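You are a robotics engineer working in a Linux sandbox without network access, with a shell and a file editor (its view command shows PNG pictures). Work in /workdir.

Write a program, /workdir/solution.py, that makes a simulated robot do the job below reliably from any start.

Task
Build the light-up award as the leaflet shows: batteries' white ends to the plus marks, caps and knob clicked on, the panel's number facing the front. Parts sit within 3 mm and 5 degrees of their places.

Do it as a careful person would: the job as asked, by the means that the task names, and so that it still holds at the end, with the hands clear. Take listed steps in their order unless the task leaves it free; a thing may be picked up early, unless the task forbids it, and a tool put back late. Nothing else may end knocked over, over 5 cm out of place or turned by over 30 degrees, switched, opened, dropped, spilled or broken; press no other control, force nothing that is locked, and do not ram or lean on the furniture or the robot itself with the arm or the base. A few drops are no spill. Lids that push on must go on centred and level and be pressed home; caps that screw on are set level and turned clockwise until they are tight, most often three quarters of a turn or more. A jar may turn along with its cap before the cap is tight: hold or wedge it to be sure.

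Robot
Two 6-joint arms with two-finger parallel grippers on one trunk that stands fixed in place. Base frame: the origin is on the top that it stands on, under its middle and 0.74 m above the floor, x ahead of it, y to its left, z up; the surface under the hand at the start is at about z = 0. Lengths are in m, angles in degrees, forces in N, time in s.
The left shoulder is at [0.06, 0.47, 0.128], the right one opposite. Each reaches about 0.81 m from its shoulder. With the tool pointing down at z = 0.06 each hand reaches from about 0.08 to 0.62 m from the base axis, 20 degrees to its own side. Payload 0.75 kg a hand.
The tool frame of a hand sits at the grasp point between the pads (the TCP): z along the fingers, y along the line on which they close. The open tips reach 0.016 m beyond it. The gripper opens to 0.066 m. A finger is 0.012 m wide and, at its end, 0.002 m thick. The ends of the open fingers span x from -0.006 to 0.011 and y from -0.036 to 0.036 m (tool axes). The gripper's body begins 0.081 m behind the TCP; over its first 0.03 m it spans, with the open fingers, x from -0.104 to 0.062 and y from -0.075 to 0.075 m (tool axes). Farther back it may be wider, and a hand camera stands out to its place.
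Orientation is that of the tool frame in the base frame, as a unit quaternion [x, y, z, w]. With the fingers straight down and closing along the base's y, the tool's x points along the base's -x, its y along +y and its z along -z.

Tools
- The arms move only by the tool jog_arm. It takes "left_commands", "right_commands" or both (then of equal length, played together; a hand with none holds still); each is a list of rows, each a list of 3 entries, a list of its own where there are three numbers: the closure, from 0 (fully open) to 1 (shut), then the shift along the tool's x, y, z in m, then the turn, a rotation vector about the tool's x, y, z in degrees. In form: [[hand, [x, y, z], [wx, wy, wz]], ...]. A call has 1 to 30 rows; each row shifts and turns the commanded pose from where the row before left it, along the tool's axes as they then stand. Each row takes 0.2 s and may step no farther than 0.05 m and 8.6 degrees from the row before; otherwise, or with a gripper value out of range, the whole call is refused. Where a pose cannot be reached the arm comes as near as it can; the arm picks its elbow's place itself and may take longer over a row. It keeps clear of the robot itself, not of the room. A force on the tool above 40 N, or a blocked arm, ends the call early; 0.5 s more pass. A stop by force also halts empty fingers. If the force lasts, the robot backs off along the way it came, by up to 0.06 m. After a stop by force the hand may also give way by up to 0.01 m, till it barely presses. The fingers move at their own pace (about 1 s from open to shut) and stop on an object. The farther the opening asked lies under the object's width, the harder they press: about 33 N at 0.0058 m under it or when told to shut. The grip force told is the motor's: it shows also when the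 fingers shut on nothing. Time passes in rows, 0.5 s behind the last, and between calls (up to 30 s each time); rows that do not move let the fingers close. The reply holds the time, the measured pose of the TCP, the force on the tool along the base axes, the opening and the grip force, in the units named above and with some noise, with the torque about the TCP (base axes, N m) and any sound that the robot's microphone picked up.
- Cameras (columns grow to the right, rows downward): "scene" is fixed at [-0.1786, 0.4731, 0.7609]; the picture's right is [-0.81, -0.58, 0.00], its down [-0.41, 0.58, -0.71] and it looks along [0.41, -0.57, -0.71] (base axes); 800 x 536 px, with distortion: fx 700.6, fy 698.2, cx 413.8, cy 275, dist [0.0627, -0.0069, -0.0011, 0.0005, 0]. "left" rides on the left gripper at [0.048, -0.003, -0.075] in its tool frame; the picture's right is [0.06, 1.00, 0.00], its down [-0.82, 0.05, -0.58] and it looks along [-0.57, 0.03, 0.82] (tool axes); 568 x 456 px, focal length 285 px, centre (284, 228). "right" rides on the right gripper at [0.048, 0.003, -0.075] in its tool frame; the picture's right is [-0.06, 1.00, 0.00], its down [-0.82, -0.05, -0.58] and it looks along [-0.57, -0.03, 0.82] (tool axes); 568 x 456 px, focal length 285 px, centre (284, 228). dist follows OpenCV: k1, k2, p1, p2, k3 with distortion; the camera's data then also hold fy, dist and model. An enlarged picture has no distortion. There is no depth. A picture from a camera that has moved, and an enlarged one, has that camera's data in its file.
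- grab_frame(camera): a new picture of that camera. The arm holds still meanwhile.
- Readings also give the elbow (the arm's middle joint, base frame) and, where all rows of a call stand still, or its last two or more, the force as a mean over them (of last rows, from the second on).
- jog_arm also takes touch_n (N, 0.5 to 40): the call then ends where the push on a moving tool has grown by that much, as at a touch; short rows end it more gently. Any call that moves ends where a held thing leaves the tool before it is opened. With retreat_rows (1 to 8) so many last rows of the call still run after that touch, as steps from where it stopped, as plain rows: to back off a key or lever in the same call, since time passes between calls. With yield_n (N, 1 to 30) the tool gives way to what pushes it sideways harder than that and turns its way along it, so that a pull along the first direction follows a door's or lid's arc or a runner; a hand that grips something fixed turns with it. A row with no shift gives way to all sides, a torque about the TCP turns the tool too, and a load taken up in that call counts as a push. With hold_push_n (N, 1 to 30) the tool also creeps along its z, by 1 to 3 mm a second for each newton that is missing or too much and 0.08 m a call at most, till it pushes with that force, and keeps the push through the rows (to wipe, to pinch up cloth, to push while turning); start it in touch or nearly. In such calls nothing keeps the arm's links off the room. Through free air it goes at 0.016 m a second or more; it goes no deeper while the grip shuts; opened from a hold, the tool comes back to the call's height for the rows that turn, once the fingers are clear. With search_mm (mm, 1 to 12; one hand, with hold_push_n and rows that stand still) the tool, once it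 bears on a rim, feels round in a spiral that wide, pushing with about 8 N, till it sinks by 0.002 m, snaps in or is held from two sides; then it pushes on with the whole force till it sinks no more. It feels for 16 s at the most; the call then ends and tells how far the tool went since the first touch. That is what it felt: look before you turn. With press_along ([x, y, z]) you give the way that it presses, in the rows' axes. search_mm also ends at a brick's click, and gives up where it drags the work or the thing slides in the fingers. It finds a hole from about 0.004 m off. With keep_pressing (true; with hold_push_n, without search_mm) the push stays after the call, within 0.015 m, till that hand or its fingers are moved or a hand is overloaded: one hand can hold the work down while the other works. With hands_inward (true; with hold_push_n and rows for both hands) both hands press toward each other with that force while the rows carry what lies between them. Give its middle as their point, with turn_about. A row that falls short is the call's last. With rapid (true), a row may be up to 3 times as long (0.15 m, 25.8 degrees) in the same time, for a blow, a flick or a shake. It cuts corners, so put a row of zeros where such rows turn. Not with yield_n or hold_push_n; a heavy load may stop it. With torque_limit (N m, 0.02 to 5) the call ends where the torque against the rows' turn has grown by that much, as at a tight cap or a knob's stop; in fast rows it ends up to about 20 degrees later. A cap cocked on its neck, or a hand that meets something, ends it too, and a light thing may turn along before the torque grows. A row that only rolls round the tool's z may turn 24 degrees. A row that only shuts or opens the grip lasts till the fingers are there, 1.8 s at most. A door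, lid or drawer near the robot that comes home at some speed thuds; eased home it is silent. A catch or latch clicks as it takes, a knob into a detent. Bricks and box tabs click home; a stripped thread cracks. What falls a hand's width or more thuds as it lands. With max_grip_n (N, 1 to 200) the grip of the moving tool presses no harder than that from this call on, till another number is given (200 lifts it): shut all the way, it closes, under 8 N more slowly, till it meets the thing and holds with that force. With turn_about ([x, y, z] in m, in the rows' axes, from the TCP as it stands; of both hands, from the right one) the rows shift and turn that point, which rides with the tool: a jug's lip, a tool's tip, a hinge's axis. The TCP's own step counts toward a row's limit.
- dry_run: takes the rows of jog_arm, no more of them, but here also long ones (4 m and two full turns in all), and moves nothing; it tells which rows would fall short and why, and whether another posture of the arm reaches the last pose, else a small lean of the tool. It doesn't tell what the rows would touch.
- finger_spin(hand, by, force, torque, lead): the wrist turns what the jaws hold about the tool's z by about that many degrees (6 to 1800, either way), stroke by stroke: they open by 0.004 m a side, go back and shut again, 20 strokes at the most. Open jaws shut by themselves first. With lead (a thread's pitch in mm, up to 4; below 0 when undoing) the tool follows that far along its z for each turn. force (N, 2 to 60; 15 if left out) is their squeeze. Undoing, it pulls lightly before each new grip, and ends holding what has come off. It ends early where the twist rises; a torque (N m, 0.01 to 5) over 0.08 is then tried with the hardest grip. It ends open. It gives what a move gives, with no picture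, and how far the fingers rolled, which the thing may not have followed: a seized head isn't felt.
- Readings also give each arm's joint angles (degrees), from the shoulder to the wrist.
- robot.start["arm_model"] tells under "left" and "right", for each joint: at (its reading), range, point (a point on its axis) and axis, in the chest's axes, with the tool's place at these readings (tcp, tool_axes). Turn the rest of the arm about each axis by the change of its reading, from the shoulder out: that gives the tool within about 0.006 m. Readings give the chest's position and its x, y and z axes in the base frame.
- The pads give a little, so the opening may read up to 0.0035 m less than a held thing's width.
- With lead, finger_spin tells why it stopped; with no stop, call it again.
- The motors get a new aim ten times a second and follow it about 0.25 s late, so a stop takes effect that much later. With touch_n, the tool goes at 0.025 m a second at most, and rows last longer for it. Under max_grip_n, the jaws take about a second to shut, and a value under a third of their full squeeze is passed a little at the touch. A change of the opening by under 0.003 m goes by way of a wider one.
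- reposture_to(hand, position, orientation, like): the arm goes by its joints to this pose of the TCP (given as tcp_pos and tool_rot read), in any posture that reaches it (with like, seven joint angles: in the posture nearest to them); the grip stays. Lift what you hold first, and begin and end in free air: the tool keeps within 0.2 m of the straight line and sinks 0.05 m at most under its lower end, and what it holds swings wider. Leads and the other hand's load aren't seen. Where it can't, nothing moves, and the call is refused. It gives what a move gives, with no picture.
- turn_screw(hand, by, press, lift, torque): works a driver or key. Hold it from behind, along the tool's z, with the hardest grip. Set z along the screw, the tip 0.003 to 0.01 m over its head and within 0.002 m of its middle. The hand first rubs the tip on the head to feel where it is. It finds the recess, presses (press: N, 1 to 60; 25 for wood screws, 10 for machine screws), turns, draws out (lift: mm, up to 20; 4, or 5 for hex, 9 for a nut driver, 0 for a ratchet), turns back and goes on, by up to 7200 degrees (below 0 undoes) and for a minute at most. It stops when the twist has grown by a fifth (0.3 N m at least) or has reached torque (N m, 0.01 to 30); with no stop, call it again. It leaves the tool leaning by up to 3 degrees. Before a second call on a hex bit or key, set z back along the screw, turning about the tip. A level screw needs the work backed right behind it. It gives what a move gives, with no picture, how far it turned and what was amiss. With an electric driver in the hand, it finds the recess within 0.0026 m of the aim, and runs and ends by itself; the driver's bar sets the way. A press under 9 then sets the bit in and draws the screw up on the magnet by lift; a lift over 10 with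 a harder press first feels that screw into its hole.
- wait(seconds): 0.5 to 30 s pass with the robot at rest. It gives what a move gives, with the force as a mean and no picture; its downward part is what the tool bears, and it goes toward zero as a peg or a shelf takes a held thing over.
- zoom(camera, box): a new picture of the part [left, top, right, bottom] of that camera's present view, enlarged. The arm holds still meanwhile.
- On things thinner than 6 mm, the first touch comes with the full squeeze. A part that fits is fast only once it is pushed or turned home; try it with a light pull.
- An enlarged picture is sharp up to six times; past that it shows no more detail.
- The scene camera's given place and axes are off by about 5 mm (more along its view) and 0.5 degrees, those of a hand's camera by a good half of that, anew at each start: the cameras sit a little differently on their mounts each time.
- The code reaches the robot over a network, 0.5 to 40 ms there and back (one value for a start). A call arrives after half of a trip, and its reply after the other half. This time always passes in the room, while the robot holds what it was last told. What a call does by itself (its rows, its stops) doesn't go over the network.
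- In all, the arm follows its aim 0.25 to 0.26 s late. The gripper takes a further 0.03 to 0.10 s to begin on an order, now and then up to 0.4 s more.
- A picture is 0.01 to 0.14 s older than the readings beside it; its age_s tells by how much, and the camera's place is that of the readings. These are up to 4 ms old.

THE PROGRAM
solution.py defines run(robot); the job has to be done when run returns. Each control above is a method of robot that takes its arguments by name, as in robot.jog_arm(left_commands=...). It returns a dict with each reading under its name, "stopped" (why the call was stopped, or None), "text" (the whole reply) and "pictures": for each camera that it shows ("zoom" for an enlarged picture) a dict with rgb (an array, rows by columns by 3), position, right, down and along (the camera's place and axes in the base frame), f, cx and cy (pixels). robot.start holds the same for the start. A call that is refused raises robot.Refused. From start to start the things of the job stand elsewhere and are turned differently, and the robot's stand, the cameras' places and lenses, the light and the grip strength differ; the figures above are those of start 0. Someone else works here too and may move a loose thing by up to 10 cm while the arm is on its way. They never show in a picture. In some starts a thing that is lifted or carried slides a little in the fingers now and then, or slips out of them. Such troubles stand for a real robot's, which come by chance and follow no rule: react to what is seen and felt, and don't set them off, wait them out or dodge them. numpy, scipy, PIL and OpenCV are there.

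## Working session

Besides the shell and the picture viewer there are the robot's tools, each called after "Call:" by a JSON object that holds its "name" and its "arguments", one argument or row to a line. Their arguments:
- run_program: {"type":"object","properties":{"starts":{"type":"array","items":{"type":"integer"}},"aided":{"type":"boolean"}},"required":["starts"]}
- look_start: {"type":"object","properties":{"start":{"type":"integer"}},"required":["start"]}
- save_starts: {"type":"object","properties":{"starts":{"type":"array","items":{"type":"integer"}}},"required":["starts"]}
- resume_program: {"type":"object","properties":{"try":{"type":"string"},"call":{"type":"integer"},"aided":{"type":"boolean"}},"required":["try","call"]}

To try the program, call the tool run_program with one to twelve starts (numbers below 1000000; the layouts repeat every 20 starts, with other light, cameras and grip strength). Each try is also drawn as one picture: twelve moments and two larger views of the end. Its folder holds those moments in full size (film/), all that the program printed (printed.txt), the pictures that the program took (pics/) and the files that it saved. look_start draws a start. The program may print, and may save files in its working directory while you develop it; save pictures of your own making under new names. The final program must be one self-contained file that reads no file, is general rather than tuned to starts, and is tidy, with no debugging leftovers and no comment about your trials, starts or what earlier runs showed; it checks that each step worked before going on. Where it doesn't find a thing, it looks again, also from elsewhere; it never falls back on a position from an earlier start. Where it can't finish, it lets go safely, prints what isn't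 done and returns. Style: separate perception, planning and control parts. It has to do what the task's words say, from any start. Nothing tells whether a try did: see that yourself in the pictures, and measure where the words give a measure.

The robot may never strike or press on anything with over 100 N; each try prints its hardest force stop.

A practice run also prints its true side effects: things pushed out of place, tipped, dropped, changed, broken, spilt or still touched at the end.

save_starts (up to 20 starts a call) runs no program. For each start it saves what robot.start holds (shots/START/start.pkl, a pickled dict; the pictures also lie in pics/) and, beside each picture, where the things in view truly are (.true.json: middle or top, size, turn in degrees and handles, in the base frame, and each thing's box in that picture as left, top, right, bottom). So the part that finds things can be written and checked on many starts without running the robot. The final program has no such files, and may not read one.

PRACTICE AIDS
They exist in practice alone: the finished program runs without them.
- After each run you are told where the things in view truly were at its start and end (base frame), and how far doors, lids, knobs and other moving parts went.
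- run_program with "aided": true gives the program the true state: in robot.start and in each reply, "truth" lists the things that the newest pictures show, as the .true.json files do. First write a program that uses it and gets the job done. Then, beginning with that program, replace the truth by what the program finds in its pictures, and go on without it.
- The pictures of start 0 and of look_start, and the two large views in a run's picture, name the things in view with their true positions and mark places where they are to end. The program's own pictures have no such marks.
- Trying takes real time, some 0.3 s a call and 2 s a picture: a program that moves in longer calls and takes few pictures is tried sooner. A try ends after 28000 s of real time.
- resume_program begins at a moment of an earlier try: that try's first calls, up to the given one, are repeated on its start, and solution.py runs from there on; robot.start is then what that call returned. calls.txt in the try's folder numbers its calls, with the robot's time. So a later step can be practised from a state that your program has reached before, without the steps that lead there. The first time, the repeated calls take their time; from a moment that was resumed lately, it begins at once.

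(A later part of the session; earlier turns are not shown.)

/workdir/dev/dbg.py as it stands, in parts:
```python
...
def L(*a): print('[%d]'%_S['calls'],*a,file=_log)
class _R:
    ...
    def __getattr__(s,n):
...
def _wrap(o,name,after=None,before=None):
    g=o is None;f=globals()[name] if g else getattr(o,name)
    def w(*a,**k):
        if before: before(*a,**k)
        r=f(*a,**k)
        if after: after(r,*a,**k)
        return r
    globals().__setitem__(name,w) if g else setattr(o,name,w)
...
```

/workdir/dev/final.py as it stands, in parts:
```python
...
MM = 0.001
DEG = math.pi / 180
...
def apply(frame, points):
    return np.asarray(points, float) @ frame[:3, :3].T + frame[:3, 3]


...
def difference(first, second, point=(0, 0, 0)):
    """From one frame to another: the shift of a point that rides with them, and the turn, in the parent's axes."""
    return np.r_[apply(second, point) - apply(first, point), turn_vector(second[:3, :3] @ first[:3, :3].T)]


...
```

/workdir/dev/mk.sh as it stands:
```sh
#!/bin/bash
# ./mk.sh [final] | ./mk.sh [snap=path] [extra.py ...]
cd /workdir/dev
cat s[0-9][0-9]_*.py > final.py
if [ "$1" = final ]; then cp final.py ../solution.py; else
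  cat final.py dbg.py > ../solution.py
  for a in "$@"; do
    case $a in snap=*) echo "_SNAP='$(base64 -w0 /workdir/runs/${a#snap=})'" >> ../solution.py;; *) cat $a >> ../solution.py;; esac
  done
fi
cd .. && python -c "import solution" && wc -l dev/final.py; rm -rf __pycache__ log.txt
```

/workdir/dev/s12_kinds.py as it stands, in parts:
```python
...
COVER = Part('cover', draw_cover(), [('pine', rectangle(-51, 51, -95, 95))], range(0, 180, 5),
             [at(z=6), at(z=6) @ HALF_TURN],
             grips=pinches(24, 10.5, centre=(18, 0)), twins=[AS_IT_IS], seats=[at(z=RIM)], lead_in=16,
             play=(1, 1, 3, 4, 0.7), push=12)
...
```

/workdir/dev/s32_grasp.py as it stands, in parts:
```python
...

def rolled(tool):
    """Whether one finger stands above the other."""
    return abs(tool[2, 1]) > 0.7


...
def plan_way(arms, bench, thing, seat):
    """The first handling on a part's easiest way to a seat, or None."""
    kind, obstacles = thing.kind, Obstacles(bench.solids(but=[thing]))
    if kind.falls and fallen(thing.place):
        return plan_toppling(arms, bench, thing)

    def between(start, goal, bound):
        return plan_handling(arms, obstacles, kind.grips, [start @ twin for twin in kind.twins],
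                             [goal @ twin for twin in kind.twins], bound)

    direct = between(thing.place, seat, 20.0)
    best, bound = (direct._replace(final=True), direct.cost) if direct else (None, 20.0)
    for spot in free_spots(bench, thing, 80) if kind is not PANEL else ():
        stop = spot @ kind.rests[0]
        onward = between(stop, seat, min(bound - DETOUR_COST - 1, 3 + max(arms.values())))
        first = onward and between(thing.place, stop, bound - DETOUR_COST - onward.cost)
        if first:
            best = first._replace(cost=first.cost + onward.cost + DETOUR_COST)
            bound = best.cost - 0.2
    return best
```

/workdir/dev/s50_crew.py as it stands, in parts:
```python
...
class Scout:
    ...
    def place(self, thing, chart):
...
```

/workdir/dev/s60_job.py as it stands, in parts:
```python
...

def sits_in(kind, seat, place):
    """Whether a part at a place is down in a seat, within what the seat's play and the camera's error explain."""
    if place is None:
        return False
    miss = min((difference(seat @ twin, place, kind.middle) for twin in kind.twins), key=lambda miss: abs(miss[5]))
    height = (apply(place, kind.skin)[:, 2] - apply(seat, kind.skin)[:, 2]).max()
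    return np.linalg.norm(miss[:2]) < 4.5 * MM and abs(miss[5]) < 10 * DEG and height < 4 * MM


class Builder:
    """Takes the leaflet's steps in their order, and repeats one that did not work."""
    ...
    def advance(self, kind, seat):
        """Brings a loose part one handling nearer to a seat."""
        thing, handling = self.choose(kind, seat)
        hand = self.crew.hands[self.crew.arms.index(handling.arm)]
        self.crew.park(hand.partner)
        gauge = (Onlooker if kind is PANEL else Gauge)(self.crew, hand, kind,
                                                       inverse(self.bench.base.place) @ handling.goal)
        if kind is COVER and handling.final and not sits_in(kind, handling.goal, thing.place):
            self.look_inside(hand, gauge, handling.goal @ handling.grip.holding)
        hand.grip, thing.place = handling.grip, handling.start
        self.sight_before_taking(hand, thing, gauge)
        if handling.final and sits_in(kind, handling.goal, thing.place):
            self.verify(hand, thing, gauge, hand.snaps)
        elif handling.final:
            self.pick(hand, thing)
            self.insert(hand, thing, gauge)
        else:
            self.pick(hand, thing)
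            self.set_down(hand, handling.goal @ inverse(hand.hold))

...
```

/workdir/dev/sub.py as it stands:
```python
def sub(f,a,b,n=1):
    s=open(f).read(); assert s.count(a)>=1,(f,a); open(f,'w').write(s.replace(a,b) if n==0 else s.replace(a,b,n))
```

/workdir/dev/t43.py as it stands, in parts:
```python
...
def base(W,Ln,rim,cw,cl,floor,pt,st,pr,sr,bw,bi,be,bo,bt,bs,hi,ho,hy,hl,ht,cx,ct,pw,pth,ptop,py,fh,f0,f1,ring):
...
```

```bash
cd /workdir/dev && sed -n 1,109p s12_kinds.py | grep -v "^$" | cut -c1-125; sed -n 119,220p s12_kinds.py | grep -v "^$"
```

```text
def at(x=0, y=0, z=0, rotation=None):
    return pose(np.array([x, y, z]) * MM, rotation)
def fallen(place):
    return place[2, 2] < 0.7
class Kind:
    """A kind of thing: its drawing, its look from above as (paint, outline) patches, the yaws at which that look is
    sought, the poses in which the thing rests on the ground under it, and the ways in which it may lie wrongly."""
    def __init__(self, name, shape, patches, yaws, rests, falls=()):
        self.name, self.shape, self.patches, self.rests, self.falls = name, shape, patches, rests, falls
        self.lies = rests[:1] + [fall.rest for fall in falls]
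        self.yaws = np.array(yaws) * DEG
        corners = shape.corners()
        self.middle, self.size = (corners.min(axis=0) + corners.max(axis=0)) / 2, np.ptp(corners, axis=0)
        self.radius = np.linalg.norm(corners - self.middle, axis=1).max()
class Part(Kind):
    """A kind of part of the kit.
    twins: the turns that leave the part as it is; seats: where it belongs, in the base's frame; lead_in: how far above
    its seat it first meets it; play: how far off it still goes in there, along x and y (mm) and about x, y and z
    (degrees); push: the force that sends it home; clicks: whether it is heard to snap in."""
    def __init__(self, *look, grips, twins, seats, lead_in, play, push, clicks=False, falls=()):
        super().__init__(*look, falls)
        self.grips = sorted(grips, key=lambda grip: grip.cost)
        self.twins, self.seats, self.lead_in = twins, seats, lead_in * MM
        self.play, self.push, self.clicks = play, push, clicks
        self.skin = self.shape.skin(8 * MM)
        self.foot, self.top = (np.r_[self.middle[:2], end(self.skin[:, 2])] for end in (min, max))
# The tool's pose in the part's frame as the jaws close, and once the part lies flat against them; the part's width
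# there; the openings for taking it and for letting it go; and how much the grip is to be avoided.
Grip = collections.namedtuple('Grip', 'closing holding width taking leaving cost')
def pinches(width, depth, along=0, centre=(0, 0), yaw=90, gap=14, cost=0.0, leans=(0,)):
    """Grips from above with the fingertips at a depth and some way toward the camera. They are tilted about the line on
    which the jaws close; leaning them sideways as well makes for a shallower grip."""
    grips = []
    for side, lean, tilt in itertools.product((0, 180), leans, (0, -10, 10, -20, 20, -28, 28, -35, 35, -42, 42)):
        height = depth + 5 * abs(math.sin(tilt * DEG)) + 0.42 * (width + gap) * abs(math.sin(lean * DEG))
        tips = at(*centre, height, rot_z((yaw + side) * DEG) @ DOWN)
        tools = [tips @ at(along, rotation=rot_x(angle * DEG) @ rot_y(tilt * DEG)) @ pose(-FINGERTIPS)
                 for angle in (lean, 0)]
        grips.append(Grip(*tools, width * MM, (width + gap) * MM, (width + 0.6 * gap) * MM,
                          cost + (tilt / 20) ** 2 + abs(lean) / 2.5))
    return grips
class Fall:
    """A wrong way to lie: the part's pose on the ground, the rolls about y (degrees, best first) that take it past its
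    tipping point toward upright, and the grips for that, which are given in the ground's frame."""
    def __init__(self, rest, rolls, grips):
        self.rest, self.tipped = rest, [at(rotation=rot_y(-roll * DEG)) @ rest for roll in rolls]
        grips = [grip._replace(closing=inverse(rest) @ grip.closing, holding=inverse(rest) @ grip.holding)
                 for grip in grips]
        slants = [angle_between((self.tipped[-1] @ grip.holding)[:3, 2], -Z_AXIS) / DEG for grip in grips]
        self.grips = sorted((grip._replace(cost=grip.cost + (slant / 40) ** 4) for grip, slant in zip(grips, slants)),
                            key=lambda grip: grip.cost)
def bar_fall(rest, width, height):
    """The bar is taken by its upper edge, and rolled as far as the gripper's body allows, best beyond the board."""
    grips = pinches(width, height - 10, 10, gap=10, leans=(-22, 22))
    for along in (10, 30, -25, 48):
        grips += pinches(width, height - 6, along, gap=10, cost=(along / 40) ** 2)
    return Fall(rest, (62, 56), grips)
def round_falls(radius, height):
    """A round part on its side or on its top is turned about the line on which the jaws close."""
    return [Fall(at(-height / 2, 0, radius, rot_y(90 * DEG)), [62], pinches(2 * radius, radius - 6, yaw=0, gap=10)),
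            Fall(at(0, 0, height, rot_y(180 * DEG)), [80], pinches(2 * radius, height / 2 - 4, yaw=0, gap=10))]
AS_IT_IS, HALF_TURN = at(), at(rotation=rot_z(math.pi))
ANY_YAW = [at(rotation=rot_z(yaw * DEG)) for yaw in range(0, 360, 15)]
BAR_ON_ITS_SIDE, BAR_UPSIDE_DOWN = at(-8, 0, 7, rot_y(90 * DEG)), at(0, 0, 16, rot_y(180 * DEG))
BASE_KIND = Kind('base', BASE, [('walnut', rectangle(-51, 51, -95, 95))], range(0, 180, 5), [AS_IT_IS, HALF_TURN])
LEAFLET = Kind('leaflet', draw_leaflet(), [('paper', rectangle(4, 14, -210, 210))], range(-30, 31, 2), [AS_IT_IS])
STAND = Kind('stand', draw_stand(), [], [0], [AS_IT_IS])
ROD = Kind('LED bar', draw_rod(), [('white', rectangle(-7, 7, -60, 60))], range(0, 180, 6), [AS_IT_IS])
BAR = Part('LED bar', draw_bar(), [], [0], [AS_IT_IS],
           grips=pinches(14, 4, 12) + pinches(14, 4, 32, cost=0.5) + pinches(14, 4, -25, cost=2)
           + pinches(14, 4, 48, cost=2) + pinches(14, 3, 12, leans=(-12, 12, -22, 22)),
           twins=[AS_IT_IS, HALF_TURN], seats=[at(18, 0, FLOOR)], lead_in=6.5, play=(1, 1, 3, 5, 1), push=10,
           falls=[bar_fall(BAR_ON_ITS_SIDE, 16, 14), bar_fall(BAR_UPSIDE_DOWN, 14, 16)])
BATTERY = Part('battery', draw_battery(), [('teal', rectangle(-7, 7, -9, 25)), ('white', rectangle(-7, 7, -24, -9))],
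               range(0, 360, 12), [at(z=7.25)],
               grips=pinches(14.5, -4.5) + pinches(50.5, -4.5, yaw=0, cost=1) + pinches(14.5, -4.5, 15, cost=1)
               + pinches(14.5, -4.5, -15, cost=1) + pinches(14.5, -5, leans=(-12, 12))
               + pinches(14.5, -5, 15, cost=1, leans=(-12, 12)) + pinches(14.5, -5, -15, cost=1, leans=(-12, 12)),
               twins=[AS_IT_IS], seats=[at(-18, 27.5, 17.25), at(-18, -27.5, 17.25)], lead_in=10.5,
               play=(1, 1.1, 5, 6, 3), push=14, clicks=True)
COVER = Part('cover', draw_cover(), [('pine', rectangle(-51, 51, -95, 95))], range(0, 180, 5),
             [at(z=6), at(z=6) @ HALF_TURN],
             grips=pinches(24, 10.5, centre=(18, 0)), twins=[AS_IT_IS], seats=[at(z=RIM)], lead_in=16,
             play=(1, 1, 3, 4, 0.7), push=12)
ORDER = (BAR, BATTERY, COVER, CAP, KNOB, PANEL)
class Thing:
    """Something on the table: its place, whether that is sure, and its seat in the base's frame once it is built in."""
    def __init__(self, kind):
        self.kind, self.place, self.sure, self.seat = kind, None, False, None
    def covers(self, point):
        """Whether a point lies within the thing's outline, as seen from above."""
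        level = np.r_[point[:2], apply(self.place, self.kind.middle)[2]]
        return (np.abs(apply(inverse(self.place), level) - self.kind.middle) < self.kind.size / 2 + 2 * MM).all()
class Bench:
    """All that is known of the table."""
    def __init__(self):
        self.base, self.leaflet = Thing(BASE_KIND), Thing(LEAFLET)
        self.parts = [Thing(kind) for kind in ORDER for _ in kind.seats]
        self.casts = {}
    def of_kind(self, kind):
        return [thing for thing in self.parts if thing.kind is kind]
    def open_seats(self):
        """The kind and the number of each seat that is still empty, in the leaflet's order."""
        filled = [thing.seat[:3, 3] for thing in self.parts if thing.seat is not None]
        return [(kind, index) for kind in ORDER for index, seat in enumerate(kind.seats)
                if not any(np.allclose(seat[:3, 3], position, atol=1 * MM) for position in filled)]
    @property
    def covered(self):
        return self.of_kind(COVER)[0].seat is not None
    def placed(self, but=()):
        """The shapes of all known things, each with its pose."""
        return [(thing.kind.shape, thing.place) for thing in [self.base, self.leaflet] + self.parts
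                if thing.place is not None and thing not in but]
    def solids(self, but=()):
        board = [] if self.base.place is None else [(BOARD_SHAPE, self.base.place)]
        return [(TABLE, AS_IT_IS), (TRUNK, AS_IT_IS)] + board + self.placed(but)
    def screens(self):
        """What is left out of the pictures when things are sought."""
        return [(TRUNK, AS_IT_IS)] + ([] if self.leaflet.place is None else [(LEAFLET.shape, self.leaflet.place)])
    def ground(self, flat):
        """The height of the table, the board or the base at each point."""
        if self.base.place is None:
            return np.full(flat.shape[:-1], BOARD_TOP)
        x, y = np.moveaxis((flat - self.base.place[:2, 3]) @ self.base.place[:2, :2], -1, 0) / MM
        on_board = (x > BOARD[0] - BRINK) & (x < BOARD[1] + BRINK) & (y > BOARD[2] - BRINK) & (y < BOARD[3] + BRINK)
        on_base = (np.abs(x) < 51) & (np.abs(y) < 95)
        return BOARD_TOP * on_board + (RIM + 8 if self.covered else 2 * FLOOR) * MM * on_base
    def grounded(self, kind, place):
        """A roughly measured pose, set level on the ground; the cover may lean on a rail and is left as it is."""
        if kind is COVER:
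            return place
        rest = max(kind.lies, key=lambda rest: rest[2, :3] @ place[2, :3])
        flat = (place @ inverse(rest))[:2, 3]
        ground = self.ground(flat) if kind is not LEAFLET else 0.0
        return pose([*flat, ground], rot_z(heading(place[:3, 1]) - math.pi / 2)) @ rest
```

```bash
cd /workdir/dev && python - <<'E'
from sub import sub
SITS='''def sits_in(kind, seat, place):
    """Whether a part at a place is down in a seat, within what the seat's play and the camera's error explain."""
    if place is None:
        return False
    miss = min((difference(seat @ twin, place, kind.middle) for twin in kind.twins), key=lambda miss: abs(miss[5]))
    height = (apply(place, kind.skin)[:, 2] - apply(seat, kind.skin)[:, 2]).max()
    return np.linalg.norm(miss[:2]) < 4.5 * MM and abs(miss[5]) < 10 * DEG and height < 4 * MM


'''
sub('s60_job.py',SITS,'')
sub('s32_grasp.py','def rolled(tool):',SITS+'def rolled(tool):')
sub('s32_grasp.py','''    """The first handling on a part's easiest way to a seat, or None."""
''','''    """The first handling on a part's easiest way to a seat, or None. A cover that lies askew on the base hides its
    seat, and has to be put aside first."""
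''')
sub('s32_grasp.py','''    direct = between(thing.place, seat, 20.0)
''','''    in_the_way = bench.hidden_by(thing) and not sits_in(kind, seat, thing.place)
    direct = None if in_the_way else between(thing.place, seat, 20.0)
''')
sub('s12_kinds.py','''    def placed(self, but=()):
''','''    def hidden_by(self, thing):
        """Whether a thing is the cover and lies over the base, if only in part."""
        return thing.kind is COVER and any(map(self.base.covers, apply(thing.place, COVER.skin)))

    def placed(self, but=()):
''')
sub('s60_job.py','''        if kind is COVER and handling.final and not sits_in(kind, handling.goal, thing.place):
''','''        hidden = self.bench.hidden_by(thing)
        if kind is COVER and handling.final and not hidden:
''')
sub('s60_job.py','''        if handling.final and sits_in(kind, handling.goal, thing.place):
''','''        if handling.final and (hidden or sits_in(kind, handling.goal, thing.place)):
''')
E
cat > x_drop.py <<'E'

# lets the first carried part of some kinds fall on the way to its seat
_D=dict(armed=None,done=set(),rng=None)
def _arm_drop(b,hand,thing,gauge):
    if _D['rng'] is None: _D['rng']=np.random.default_rng(int(abs(b.bench.base.place[0,3])*1e7)%100000)
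    if thing.kind.name in DROP_KINDS and thing.kind.name not in _D['done']: _D['armed']=hand;_D['done'].add(thing.kind.name)
_wrap(Builder,'insert',before=_arm_drop)
def _jog(s,**k):
    h=_D['armed'];key=h and h.side+'_commands';plain=_R.__getattr__(s,'jog_arm')
    if not h or key not in k or len(k[key])<4: return plain(**k)
    _D['armed']=None;rows=k[key];far=np.cumsum([np.linalg.norm(r[1]) for r in rows]);share=_D['rng'].uniform(*DROP_KINDS[h.held.kind.name])
    n=min(int(np.searchsorted(far,share*far[-1])),len(rows)-1);part=(share*far[-1]-(far[n-1] if n else 0))/max(np.linalg.norm(rows[n][1]),1e-6)
    rows=rows[:n]+[[1.0,[v*part for v in rows[n][1]],[v*part for v in rows[n][2]]]]
    plain(**{key:rows[-29:]});still=[[0,0,0],[0,0,0]]
    plain(**{key:[[max(0,1-(h.width+0.012)/0.066),*still]]*2})
    rep=dict(plain(**{key:[[1.0,*still]]*3}));rep['stopped']='injected drop at %.2f'%share;L('DROP',h.held.kind.name,share,rep[h.side+'_tcp_pos'])
    return rep
_R.jog_arm=_jog
class _Done(Exception): pass
def _stop_after(b,kind,seat):
    if kind.name==STOP_AT: raise _Done()
_wrap(Builder,'advance',before=_stop_after)
_run2=_run
def _run(robot):
    try: _run2(robot)
    except _Done: print('reached',STOP_AT)
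E
printf "DROP_KINDS={'cover':(0.35,1.0),'cap':(0.3,1.0),'knob':(0.3,1.0)};STOP_AT='panel'\n" > x_cfg.py; ./mk.sh x_cfg.py x_drop.py; sed -n 14,60p s50_crew.py | head -26
```

```text
2486 dev/final.py
        self.arms = [hand.arm for hand in self.hands]

    def nearest_first(self, point):
        return sorted(self.hands, key=lambda hand: np.linalg.norm(hand.arm.shoulder - point))

    def mover(self, hand, shunned=()):
        other = hand.partner
        obstacles = Obstacles(self.bench.solids(but=[hand.held, other.held]), [*other.body(), *other.load(), *shunned])
        return Mover(hand.arm, obstacles, hand.width, apply(hand.hold, hand.held.kind.skin) if hand.held else None)

    def try_going(self, hand, tool):
        goal = hand.arm.reach(tool, -2 * DEG)
        legs = goal is not None and self.mover(hand).route(hand.joints, goal)
        if legs:
            hand.follow(*legs)
        return bool(legs)

    def go(self, hand, tool):
        if not self.try_going(hand, tool):
            self.park(hand.partner)
            self.park(hand)
            if not self.try_going(hand, tool):
                raise Setback(f'the {hand.side} arm finds no free way')

    def park(self, hand):
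        place = pose([0.27, hand.arm.shoulder[1], 0.28], DOWN)
```

Call:
{"name": "run_program", "arguments": {
  "starts": [411,420,421,422,425,428,429,433]
}}

```text
start 411: the program ran to its end; ended at 1695 s after 831 calls; force stops 0; side effects: none; picture: runs/055_start411/film.png
truly, at the start (base frame, m): led bar middle [0.234, 0.174, 0.023], turned -46.0 degrees; slotted cover middle [0.379, -0.443, 0.031], turned 84.0 degrees; engraved panel middle [0.492, 0.15, 0.082], turned -90.0 degrees; teal battery middle [0.517, -0.048, 0.022], turned -40.0 degrees; teal battery middle [0.489, 0.02, 0.022], turned 5.0 degrees; dome cap middle [0.273, -0.202, 0.022], turned -74.0 degrees; dome cap middle [0.284, -0.249, 0.022], turned -62.0 degrees; dimmer knob middle [0.284, -0.365, 0.023], turned 70.0 degrees; light base middle [0.357, -0.1, 0.038], turned -90.0 degrees; light kit board middle [0.377, -0.1, 0.019], turned -90.0 degrees; light-up award leaflet middle [0.667, -0.054, 0.133], turned -87.0 degrees
truly, at the end (base frame, m): slotted cover middle [0.359, -0.1, 0.054], turned -90.0 degrees; engraved panel middle [0.492, 0.15, 0.082], turned -90.0 degrees; dome cap middle [0.376, -0.02, 0.058], turned 76.0 degrees; dome cap middle [0.366, -0.074, 0.072], turned -167.0 degrees; dimmer knob middle [0.284, -0.365, 0.023], turned 70.0 degrees
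While fitting the cover, the right arm stopped: injected drop at 0.47.
While fitting the cap, the right arm stopped: injected drop at 0.96.
While fitting the cap, it does not lie quite as it was seen.
While fitting the cap, no hand can get at it.
While fitting the cap, no hand can get at it.
While fitting the cap, no hand can get at it.
While fitting the cap, no hand can get at it.
While fitting the cap, no hand can get at it.
While fitting the cap, no hand can get at it.
While fitting the cap, no hand can get at it.
While fitting the cap, no hand can get at it.
While fitting the cap, no hand can get at it.
While fitting the cap, no hand can get at it.
While fitting the cap, no hand can get at it.
While fitting the cap, no hand can get at it.
Giving up: fitting the cap did not work.
Not built in: cap, knob, panel.

start 420: the program ran to its end; ended at 1063 s after 608 calls; force stops 0; side effects: none; picture: runs/055_start420/film.png
truly, at the start (base frame, m): led bar middle [0.349, -0.019, 0.023], turned -111.0 degrees; slotted cover middle [0.308, -0.314, 0.033], turned 93.0 degrees; engraved panel middle [0.392, 0.25, 0.082], turned -90.0 degrees; teal battery middle [0.351, 0.218, 0.022], turned -109.0 degrees; teal battery middle [0.253, 0.266, 0.022], turned 111.0 degrees; dome cap middle [0.199, -0.165, 0.022], turned 152.0 degrees; dome cap middle [0.192, -0.24, 0.022], turned -90.0 degrees; dimmer knob middle [0.206, -0.292, 0.023], turned -56.0 degrees; light base middle [0.257, 0.0, 0.038], turned -90.0 degrees; light kit board middle [0.277, 0.0, 0.019], turned -90.0 degrees; light-up award leaflet middle [0.569, -0.022, 0.133], turned -92.0 degrees
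truly, at the end (base frame, m): led bar middle [0.275, 0.001, 0.029], turned -90.0 degrees; slotted cover middle [0.257, 0.0, 0.054], turned -90.0 degrees; engraved panel middle [0.392, 0.25, 0.082], turned -90.0 degrees; dome cap middle [0.274, 0.081, 0.058], turned 59.0 degrees; dome cap middle [0.275, -0.081, 0.058], turned -43.0 degrees; dimmer knob middle [0.229, -0.081, 0.06], turned -53.0 degrees; light base middle [0.257, 0.0, 0.038], turned -90.0 degrees; light kit board middle [0.277, 0.0, 0.019], turned -90.0 degrees; light-up award leaflet middle [0.569, -0.022, 0.133], turned -92.0 degrees
While fitting the cover, the right arm stopped: injected drop at 0.50.
While fitting the cover, the right arm stopped: stopped in row 1 (right hand): the held thing left the tool; the commanded pose is now the measured one.
While fitting the cover, the right arm stopped: stopped in row 8 (right hand): the held thing left the tool; the commanded pose is now the measured one.
While fitting the cover, the right arm stopped: stopped in row 13 (right hand): the held thing left the tool; the commanded pose is now the measured one.
While fitting the cap, the right arm stopped: injected drop at 0.35.
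While fitting the cap, the right arm stopped: stopped in row 11 (right hand): the held thing left the tool; the commanded pose is now the measured one.
While fitting the cap, the left arm stopped: stopped in row 9 (left hand): the held thing left the tool; the commanded pose is now the measured one.
While fitting the knob, the right arm stopped: injected drop at 0.40.
reached panel

start 421: the program ran to its end; ended at 685 s after 438 calls; force stops 0; side effects: none; picture: runs/055_start421/film.png
truly, at the start (base frame, m): led bar middle [0.284, 0.208, 0.023], turned -129.0 degrees; slotted cover middle [0.433, -0.433, 0.032], turned -142.0 degrees; engraved panel middle [0.492, 0.15, 0.082], turned -90.0 degrees; teal battery middle [0.185, 0.113, 0.007], turned -52.0 degrees; teal battery middle [0.18, -0.191, 0.007], turned 64.0 degrees; dome cap middle [0.278, -0.276, 0.022], turned 111.0 degrees; dome cap middle [0.292, -0.34, 0.022], turned -90.0 degrees; dimmer knob middle [0.292, -0.41, 0.023], turned -90.0 degrees; light base middle [0.357, -0.1, 0.038], turned -90.0 degrees; light kit board middle [0.377, -0.1, 0.019], turned -90.0 degrees; light-up award leaflet middle [0.664, -0.113, 0.133], turned -90.0 degrees
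truly, at the end (base frame, m): led bar middle [0.375, -0.101, 0.029], turned 90.0 degrees; slotted cover middle [0.357, -0.1, 0.054], turned -90.0 degrees; engraved panel middle [0.492, 0.15, 0.082], turned -90.0 degrees; teal battery middle [0.339, -0.073, 0.032], turned -90.0 degrees; dome cap middle [0.375, -0.019, 0.058], turned -18.0 degrees; dimmer knob middle [0.328, -0.181, 0.06], turned -62.0 degrees; light base middle [0.357, -0.1, 0.038], turned -90.0 degrees; light kit board middle [0.377, -0.1, 0.019], turned -90.0 degrees; light-up award leaflet middle [0.664, -0.113, 0.133], turned -90.0 degrees
While fitting the cover, the right arm stopped: injected drop at 0.38.
While fitting the cap, the right arm stopped: injected drop at 0.72.
While fitting the knob, the right arm stopped: injected drop at 0.68.
reached panel

start 422: the program ran to its end; ended at 790 s after 461 calls; force stops 0; side effects: none; picture: runs/055_start422/film.png
truly, at the start (base frame, m): led bar middle [0.298, 0.159, 0.023], turned -42.0 degrees; slotted cover middle [0.329, -0.319, 0.033], turned -147.0 degrees; engraved panel middle [0.392, 0.25, 0.082], turned -90.0 degrees; teal battery middle [0.405, 0.126, 0.022], turned 28.0 degrees; teal battery middle [0.145, -0.113, 0.022], turned 164.0 degrees; dome cap middle [0.192, -0.18, 0.022], turned -90.0 degrees; dome cap middle [0.191, -0.256, 0.022], turned 91.0 degrees; dimmer knob middle [0.192, -0.31, 0.023], turned -90.0 degrees; light base middle [0.257, 0.0, 0.038], turned -90.0 degrees; light kit board middle [0.277, 0.0, 0.019], turned -90.0 degrees; light-up award leaflet middle [0.558, 0.019, 0.133], turned -91.0 degrees
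truly, at the end (base frame, m): led bar middle [0.276, 0.0, 0.029], turned -90.0 degrees; slotted cover middle [0.258, 0.001, 0.054], turned -90.0 degrees; engraved panel middle [0.392, 0.25, 0.082], turned -90.0 degrees; dome cap middle [0.275, 0.082, 0.058], turned -134.0 degrees; dome cap middle [0.275, -0.08, 0.058], turned 140.0 degrees; dimmer knob middle [0.229, -0.08, 0.06], turned -114.0 degrees; light base middle [0.257, 0.001, 0.038], turned -90.0 degrees; light kit board middle [0.277, 0.0, 0.019], turned -90.0 degrees; light-up award leaflet middle [0.558, 0.019, 0.133], turned -91.0 degrees
While fitting the cover, the right arm stopped: injected drop at 0.90.
While fitting the cap, the right arm stopped: injected drop at 0.77.
While fitting the knob, the right arm stopped: injected drop at 0.81.
reached panel

start 425: the program ran to its end; ended at 792 s after 468 calls; force stops 0; side effects: none; picture: runs/055_start425/film.png
truly, at the start (base frame, m): led bar middle [0.188, 0.309, 0.023], turned 6.0 degrees; slotted cover middle [0.368, -0.271, 0.034], turned 57.0 degrees; engraved panel middle [0.392, 0.25, 0.082], turned -90.0 degrees; teal battery middle [0.212, -0.131, 0.022], turned 162.0 degrees; teal battery middle [0.182, 0.112, 0.022], turned 98.0 degrees; dome cap middle [0.192, -0.18, 0.022], turned -90.0 degrees; dome cap middle [0.204, -0.226, 0.022], turned -99.0 degrees; dimmer knob middle [0.208, -0.263, 0.023], turned 81.0 degrees; light base middle [0.257, 0.0, 0.038], turned -90.0 degrees; light kit board middle [0.277, 0.0, 0.019], turned -90.0 degrees; light-up award leaflet middle [0.572, 0.0, 0.133], turned -90.0 degrees
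truly, at the end (base frame, m): led bar middle [0.275, 0.002, 0.029], turned 90.0 degrees; slotted cover middle [0.256, 0.002, 0.054], turned -90.0 degrees; engraved panel middle [0.392, 0.25, 0.082], turned -90.0 degrees; dome cap middle [0.275, 0.082, 0.058], turned -118.0 degrees; dome cap middle [0.274, -0.08, 0.058], turned -56.0 degrees; dimmer knob middle [0.228, -0.08, 0.06], turned -124.0 degrees; light base middle [0.256, 0.001, 0.038], turned -90.0 degrees; light kit board middle [0.277, 0.0, 0.019], turned -90.0 degrees; light-up award leaflet middle [0.572, 0.0, 0.133], turned -90.0 degrees
While fitting the cover, the right arm stopped: injected drop at 0.39.
While fitting the cap, the right arm stopped: injected drop at 0.65.
While fitting the knob, the right arm stopped: injected drop at 0.79.
reached panel

start 428: the program ran to its end; ended at 1540 s after 821 calls; force stops 0; side effects: none; picture: runs/055_start428/film.png
truly, at the start (base frame, m): led bar middle [0.184, 0.238, 0.007], turned 67.0 degrees; slotted cover middle [0.428, -0.315, 0.033], turned -127.0 degrees; engraved panel middle [0.492, 0.25, 0.082], turned -90.0 degrees; teal battery middle [0.535, 0.143, 0.022], turned 11.0 degrees; teal battery middle [0.231, 0.136, 0.022], turned -164.0 degrees; dome cap middle [0.279, -0.098, 0.022], turned -100.0 degrees; dome cap middle [0.292, -0.24, 0.022], turned -90.0 degrees; dimmer knob middle [0.292, -0.31, 0.023], turned -90.0 degrees; light base middle [0.357, 0.0, 0.038], turned -90.0 degrees; light kit board middle [0.377, 0.0, 0.019], turned -90.0 degrees; light-up award leaflet middle [0.675, 0.038, 0.133], turned -91.0 degrees
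truly, at the end (base frame, m): led bar middle [0.375, -0.001, 0.029], turned 90.0 degrees; slotted cover middle [0.421, -0.062, 0.048], turned -90.0 degrees; engraved panel middle [0.492, 0.25, 0.082], turned -90.0 degrees; teal battery middle [0.338, -0.029, 0.032], turned -90.0 degrees; teal battery middle [0.338, 0.026, 0.032], turned -90.0 degrees; dome cap middle [0.279, -0.098, 0.022], turned -100.0 degrees; dome cap middle [0.292, -0.24, 0.022], turned -90.0 degrees; dimmer knob middle [0.292, -0.31, 0.023], turned -90.0 degrees
While fitting the cover, the right arm stopped: injected drop at 0.84.
While fitting the cover, the cover is not to be seen.
While fitting the cover, the cover is not to be seen.
While fitting the cover, the fingers did not get it.
While fitting the cover, the cover is not to be seen.
While fitting the cover, the cover is not to be seen.
While fitting the cover, the fingers did not get it.
While fitting the cover, it does not lie quite as it was seen.
While fitting the cover, it is no longer where it was seen.
While fitting the cover, it does not lie quite as it was seen.
While fitting the cover, it does not lie quite as it was seen.
While fitting the cover, no hand can get at it.
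Giving up: fitting the cover did not work.
Not built in: cover, cap, cap, knob, panel.

start 429: the program ran to its end; ended at 1531 s after 774 calls; force stops 0; side effects: none; picture: runs/055_start429/film.png
truly, at the start (base frame, m): led bar middle [0.427, 0.41, 0.023], turned 48.0 degrees; slotted cover middle [0.451, -0.119, 0.034], turned 94.0 degrees; engraved panel middle [0.492, 0.35, 0.082], turned -90.0 degrees; teal battery middle [0.22, 0.246, 0.022], turned -14.0 degrees; teal battery middle [0.155, 0.274, 0.007], turned -73.0 degrees; dome cap middle [0.285, -0.034, 0.022], turned -119.0 degrees; dome cap middle [0.304, -0.085, 0.022], turned 82.0 degrees; dimmer knob middle [0.304, -0.22, 0.023], turned 149.0 degrees; light base middle [0.357, 0.1, 0.038], turned -90.0 degrees
truly, at the end (base frame, m): led bar middle [0.377, 0.099, 0.029], turned -90.0 degrees; slotted cover middle [0.359, 0.098, 0.054], turned -90.0 degrees; engraved panel middle [0.492, 0.35, 0.082], turned -90.0 degrees; dome cap middle [0.374, 0.13, 0.072], turned -9.0 degrees; dome cap middle [0.376, 0.18, 0.058], turned 64.0 degrees; dimmer knob middle [0.304, -0.22, 0.023], turned 149.0 degrees
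While fitting the cover, the left arm stopped: injected drop at 0.39.
While fitting the cap, the left arm stopped: injected drop at 0.77.
While fitting the cap, no hand can get at it.
While fitting the cap, no hand can get at it.
While fitting the cap, no hand can get at it.
While fitting the cap, it does not lie quite as it was seen.
While fitting the cap, no hand can get at it.
While fitting the cap, it does not lie quite as it was seen.
While fitting the cap, no hand can get at it.
While fitting the cap, no hand can get at it.
While fitting the cap, no hand can get at it.
While fitting the cap, no hand can get at it.
While fitting the cap, no hand can get at it.
While fitting the cap, no hand can get at it.
Giving up: fitting the cap did not work.
Not built in: cap, knob, panel.

start 433: the program ran to its end; ended at 1701 s after 897 calls; force stops 0; side effects: none; picture: runs/055_start433/film.png
truly, at the start (base frame, m): led bar middle [0.311, 0.394, 0.023], turned -130.0 degrees; slotted cover middle [0.335, -0.15, 0.033], turned -79.0 degrees; engraved panel middle [0.442, 0.35, 0.082], turned -90.0 degrees; teal battery middle [0.345, 0.273, 0.022], turned 72.0 degrees; teal battery middle [0.168, 0.201, 0.022], turned -139.0 degrees; dome cap middle [0.228, -0.065, 0.022], turned -124.0 degrees; dome cap middle [0.242, -0.14, 0.022], turned -90.0 degrees; dimmer knob middle [0.228, -0.219, 0.023], turned -148.0 degrees; light base middle [0.307, 0.1, 0.038], turned -90.0 degrees; light kit board middle [0.327, 0.1, 0.019], turned -90.0 degrees
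truly, at the end (base frame, m): led bar middle [0.325, 0.1, 0.029], turned -90.0 degrees; slotted cover middle [0.306, 0.1, 0.054], turned -90.0 degrees; engraved panel middle [0.442, 0.35, 0.082], turned -90.0 degrees; dome cap middle [0.323, 0.122, 0.072], turned 113.0 degrees; dome cap middle [0.325, 0.182, 0.058], turned -138.0 degrees; dimmer knob middle [0.228, -0.219, 0.023], turned -148.0 degrees
While fitting the cover, the right arm stopped: injected drop at 0.65.
While fitting the cover, the fingers did not get it.
While fitting the cover, the cover is not to be seen.
While fitting the cover, the cover is not to be seen.
While fitting the cover, the fingers did not get it.
While fitting the cover, the cover is not to be seen.
While fitting the cover, it does not lie quite as it was seen.
While fitting the cap, the left arm stopped: injected drop at 0.97.
While fitting the cap, it does not lie quite as it was seen.
While fitting the cap, no hand can get at it.
While fitting the cap, it does not lie quite as it was seen.
While fitting the cap, no hand can get at it.
While fitting the cap, no hand can get at it.
While fitting the cap, it does not lie quite as it was seen.
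While fitting the cap, no hand can get at it.
While fitting the cap, no hand can get at it.
While fitting the cap, it does not lie quite as it was seen.
While fitting the cap, no hand can get at it.
While fitting the cap, it does not lie quite as it was seen.
While fitting the cap, no hand can get at it.
While fitting the cap, it does not lie quite as it was seen.
Giving up: fitting the cap did not work.
Not built in: cap, knob, panel.
```

```bash
cd /workdir/dev && ./mk.sh final >/dev/null; cp ../runs/054_start400/solution.py ../solution.py; grep -n "def draw_cover" -A16 s11_parts.py; grep -n "^RIM\|^FLOOR\|RIM =\|^BOARD\|^BRINK\|^POSTS\|^SHAFT\|^STAND_" s1*.py; cat s22_find.py | grep -v "^$" | sed -n 1,200p
```

```text
27:def draw_cover():
28-    shape = Shape(2.5)
29-    shape.prism(rounded(-50.95, 50.95, -94.9, 94.9, 8), 0.4, 7.95)
30-    shape.prism(rounded(6.1, 29.9, -59.9, 59.9, 4), 7.95, 21.9, foot=0.5)
31-    shape.ring(rectangle(14.44, 21.56, -50.85, 50.85), 21.9, pocket=True, weight=1.5)
32-    for centre, radius in ((POSTS[0], 4.8), (POSTS[1], 4.8), (SHAFT, 4.2)):
33-        shape.ring(circle(*centre, radius, 16), 7.95, pocket=True, weight=2)
34-    return shape
35-
36-
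37-def draw_cap():
38-    shape = Shape(1)
39-    shape.lathe([(9.52, 0), (9.52, 10), (8.06, 12.85)], sharp=(0, 2))
40-    shape.ring(circle(0, 0, 4.25), 0, facing=-1, pocket=True, weight=2)
41-    return shape
42-
43-
s10_kit.py:8:BOARD_TOP = 0.015
s10_kit.py:9:RIM, FLOOR = 28, 6
s10_kit.py:10:POSTS = ((18, 81), (18, -81))
s10_kit.py:11:SHAFT = (-28, -81)
s10_kit.py:13:BOARD = (-140, 180, -420, 420)
s10_kit.py:14:BRINK = 12      # the middle of a thing that lies on the table is farther from the board than this
s10_kit.py:16:STAND_SPOT = (135, 250)     # the panel's stand is a fixed part of the board, like the fences that hold the base
s10_kit.py:17:STAND_OUTLINE, STAND_DEPTH = rectangle(-14, 14, -60, 60), 22
# ======================================================================================================================
# Perception: finding things by their paints, and confirming them by their edges
# ======================================================================================================================
CELL = 2 * MM
TABLE_AREA = (np.array([0.02, -0.72]), np.array([0.78, 0.72]))
def log_colours(tones):
    """Redness, yellowness and lightness, on scales on which the exposure and the colour cast only add a constant."""
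    logs = np.log(tones - 15)
    return np.stack([logs[..., 0] - logs[..., 1], logs[..., 1] - logs[..., 2], logs.mean(axis=-1)], axis=-1)
def colour_cast(views):
    """The redness and yellowness that a camera gives to grey things."""
    colours = np.vstack([log_colours(view.tones[::6, ::6][view.valid[::6, ::6]]) for view in views])
    colours = colours[(colours[:, 2] > math.log(80)) & (colours[:, 2] < math.log(200)), :2]
    cast = np.percentile(colours, 15, axis=0)
    for width in (0.1, 0.06, 0.04):
        cast = np.median(colours[np.linalg.norm(colours - cast, axis=1) < width], axis=0)
    return cast
def paint_share(paint, colours):
    """How much each colour, taken against the board's grey, looks like a paint."""
    red, yellow, light = np.moveaxis(colours, -1, 0)
    grey = 1 - ramp(np.hypot(red, yellow), 0.07, 0.15)
    return {'teal': lambda: ramp(-red, 0.06, 0.2),
            'brass': lambda: ramp(yellow, 0.38, 0.52),
            'pine': lambda: ramp(yellow, 0.2, 0.26) * (1 - ramp(yellow, 0.45, 0.55)),
            'walnut': lambda: ramp(red - yellow, 0.0, 0.07) * ramp(red, 0.1, 0.18),
            'white': lambda: grey * ramp(light, 0.12, 0.36),
            'paper': lambda: (1 - ramp(np.hypot(red, yellow), 0.1, 0.18)) * ramp(light, 0.1, 0.3),
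            'dark': lambda: grey * ramp(-light, 0.12, 0.5)}[paint]()
def stencil(outline, yaw, half):
    """Weights whose sum over a chart is high where an outline is filled and its surroundings are not."""
    inside = np.zeros((2 * half + 1,) * 2, np.uint8)
    corners = outline @ rot_z(yaw)[:2, :2].T * MM / CELL + half
    cv2.fillConvexPoly(inside, (corners[:, ::-1] * 16).round().astype(np.int32), 1, shift=4)
    apart = cv2.distanceTransform(1 - inside, cv2.DIST_L2, 3)
    around = (apart > 2) & (apart < 6)
    return (inside / inside.sum() - 1.2 * around / around.sum()).astype(np.float32)
def upright_trust(place, shift, tilt):
    """Like looseness, but with the doubts given along the room's axes."""
    axes = np.kron(np.eye(2), place[:3, :3])
    return axes.T @ looseness(shift, tilt) @ axes
def match_lying(view, kind, guesses, reach, doubts, blockers):
    """Finds a thing on the ground near some guesses; a round part that fits badly is tried in every way to lie."""
    def match(poses):
        return match_shape([view], kind.shape, poses, reach, upright_trust(poses[0], *doubts), blockers)
    fit = match(guesses)
    if kind in (CAP, KNOB) and fit.support < 0.85:
        spot = pose([*apply(guesses[0], kind.middle)[:2], apply(guesses[0], kind.skin)[:, 2].min()])
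        other = max((match([spot @ yaw @ rest for yaw in ANY_YAW]) for rest in kind.lies), key=lambda fit: fit.support)
        if other.support > fit.support + 0.08:
            return other
    return fit
def board_lightness(view, cast):
    """How light the board would look in a view."""
    pixels = np.argwhere(view.valid[::8, ::8])[:, ::-1] * 8
    flat = view.on_level(pixels, BOARD_TOP)[:, :2]
    on_table = ((flat > TABLE_AREA[0]) & (flat < TABLE_AREA[1])).all(axis=1)
    colours = log_colours(view.tones[pixels[:, 1], pixels[:, 0]])[on_table if on_table.any() else slice(None)]
    return np.percentile(colours[:, 2] - 0.15 * ramp(colours[:, 1] - cast[1], 0.05, 0.15), 45)
class Chart:
    """Some views of the table, laid together as a map of colours in which things are sought."""
    HEIGHT = 11 * MM
    LEAST_PAINT, LEAST_SUPPORT = 0.12, 0.55
    def __init__(self, bench, views, area=TABLE_AREA, least_merit=0.0):
        self.views, self.screens, self.least_merit = views, bench.screens(), least_merit
        low, high = np.maximum(area[0], TABLE_AREA[0]), np.minimum(area[1], TABLE_AREA[1])
        flat = np.moveaxis(np.mgrid[low[0]:high[0]:CELL, low[1]:high[1]:CELL], 0, -1)
        self.ground = np.dstack([flat, bench.ground(flat)])
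        self.layers, self.weights = [], np.full(flat.shape[:2], 1e-3)
        points = self.ground + Z_AXIS * self.HEIGHT
        for view in views:
            view = view.coarser(points.mean(axis=(0, 1)), CELL / 2).without(self.screens)
            pixels, cast = view.project(points), bench.casts[view.source]
            shown = view.shows(pixels)
            if shown.any():
                colours = log_colours(view.sample(pixels)[shown]) - np.r_[cast, board_lightness(view, cast)]
                weight = unit(points[shown] - view.eye)[:, 2] ** 4
                self.layers.append((shown, weight, colours.astype(np.float32)))
                self.weights[shown] += weight
    def paint(self, name):
        total = np.zeros_like(self.weights)
        for shown, weight, colours in self.layers:
            total[shown] += weight * paint_share(name, colours)
        return (total / self.weights).astype(np.float32)
    def spots(self, kind):
        """The places where the paints look most like the kind: (score, frame on the ground), best first."""
        paints = [self.paint(name) for name, _ in kind.patches]
        extent = max(np.linalg.norm(outline, axis=1).max() for _, outline in kind.patches) * MM
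        best, yaws = np.full(self.weights.shape, -1, np.float32), np.zeros(self.weights.shape)
        for yaw in kind.yaws:
            scores = [np.maximum(cv2.filter2D(paint, -1, stencil(outline, yaw, int(extent / CELL) + 7),
                                              borderType=cv2.BORDER_CONSTANT), 0)
                      for paint, (_, outline) in zip(paints, kind.patches)]
            score = scores[0] * (0.5 + 0.5 * scores[-1] if len(scores) > 1 else 1)
            yaws[score > best] = yaw
            best = np.maximum(best, score)
        while best.max() > self.LEAST_PAINT:
            index = np.unravel_index(best.argmax(), best.shape)
            yield float(best[index]), pose(self.ground[index], rot_z(yaws[index]))
            apart = np.linalg.norm(self.ground[..., :2] - self.ground[index][:2], axis=2)
            best[apart < max(0.6 * extent, 0.014)] = -1
    def best_views(self, kind, place, count):
        """The views that show most of a placed thing, and show it largest."""
        points = apply(place, kind.shape.edges[::5, :3])
        def merit(view):
            shown = view.shows(view.project(points)) & ~view.hidden(points, self.screens)
            ray = place[:3, 3] - view.eye
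            return shown.mean() ** 3 * view.focal * -unit(ray)[2] / np.linalg.norm(ray)
        merits = np.array([merit(view) for view in self.views])
        return [self.views[index] for index in np.argsort(-merits)[:count] if merits[index] > 0]
    def confirm(self, kind, spot):
        """The best fit of the kind's edges near a spot, or None if they are not there."""
        yaws = (0, -4 * DEG, 4 * DEG) if len(kind.yaws) > 1 else (0,)
        guesses = [spot @ pose(rotation=rot_z(yaw)) @ rest for rest in kind.rests for yaw in yaws]
        doubts = [0.02, 0.02, 0.004], np.array([2, 2, 10]) * DEG
        fits = [match_lying(view, kind, guesses, 0.008 + 0.1 * kind.radius, doubts, self.screens)
                for view in self.best_views(kind, guesses[0], 2)]
        best = max(fits, key=lambda fit: fit.support * fit.sought, default=None)
        return best if best and best.support >= self.LEAST_SUPPORT else None
    def find(self, kind, taken=()):
        """The fit of the likeliest thing of a kind that is none of some things already found, or None."""
        def free(place):
            return not any(thing.covers(apply(place, kind.middle)) for thing in taken)
        best, best_merit = None, self.least_merit
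        for score, spot in itertools.islice((option for option in self.spots(kind) if free(option[1])), 5):
            if score <= best_merit:
                break
            fit = self.confirm(kind, spot)
            if fit and free(fit.place) and score * fit.support ** 2 > best_merit:
                best, best_merit = fit, score * fit.support ** 2
        return best
def measure(views, shape, guess, reach, trust, blockers=(), turns=((0, 0, 0),)):
    """Finds a shape within a reach of a guessed pose, trying it turned about its middle (degrees, the room's axes)."""
    middle = apply(guess, shape.corners().mean(axis=0))
    guesses = [pose(middle, turn(np.array(degrees) * DEG)) @ pose(-middle) @ guess for degrees in turns]
    return match_shape(views, shape, guesses, reach, trust, blockers)
def led_glow(view, place):
    """How strongly the row of yellow LEDs shows on a bar at a pose; not a number where that face is out of sight."""
    along = np.arange(-4 * LED_PITCH, 4 * LED_PITCH)
    points = apply(place, np.array([[(x, y, LED_LEVEL) for y in along] for x in (-1.5, 0, 1.5)]) * MM)
    pixels = view.project(points)
    shown = view.shows(pixels)
    if shown.mean() < 0.6 or unit(view.eye - points.mean(axis=(0, 1))) @ place[:3, 2] < 0.35:
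        return math.nan
    yellow = log_colours(view.sample(pixels))[..., 1]
    return abs((shown * (yellow - yellow[shown].mean()) * np.exp(2j * math.pi * along / LED_PITCH)).sum()) / shown.sum()
def wrong_way_round(view, place):
    """Whether a battery shows its teal end where its white one should be."""
    spots = np.array([[(x, end * y, 5) for x in (-3, 0, 3) for y in range(12, 22)] for end in (-1, 1)]) * MM
    white_end, teal_end = log_colours(view.sample(view.project(apply(place, spots))))[..., 0].mean(axis=1)
    return white_end < teal_end - 0.05
def legibility(view, place):
    """How well a view shows the number of a panel at a pose, reading the right way round, from 0 to 1."""
    x, z = np.meshgrid(np.arange(-42, 42, 0.5), np.arange(35, 82, 0.5))
    pixels = view.project(apply(place, np.dstack([x, z, np.full_like(x, 3.1)]) @ UPRIGHT_FACE.T * MM))
    if view.shows(pixels).mean() < 0.95:
        return 0.0
    face, digits = view.sample(pixels).mean(axis=2), engraved(x, z)[18:-26, 8:-8].astype(np.float32)
    slopes = [cv2.Sobel(cv2.GaussianBlur(image, (0, 0), 1.5), -1, 1, 0) for image in (face, digits)]
    return np.abs(cv2.matchTemplate(*slopes, cv2.TM_CCOEFF_NORMED)).max()
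def upright(kind, place):
    """The pose of a thing, with a battery's arbitrary roll taken out."""
    if kind is not BATTERY:
        return place
    return place @ pose(rotation=rot_y(math.atan2(place[2, 0], place[2, 2])))
```

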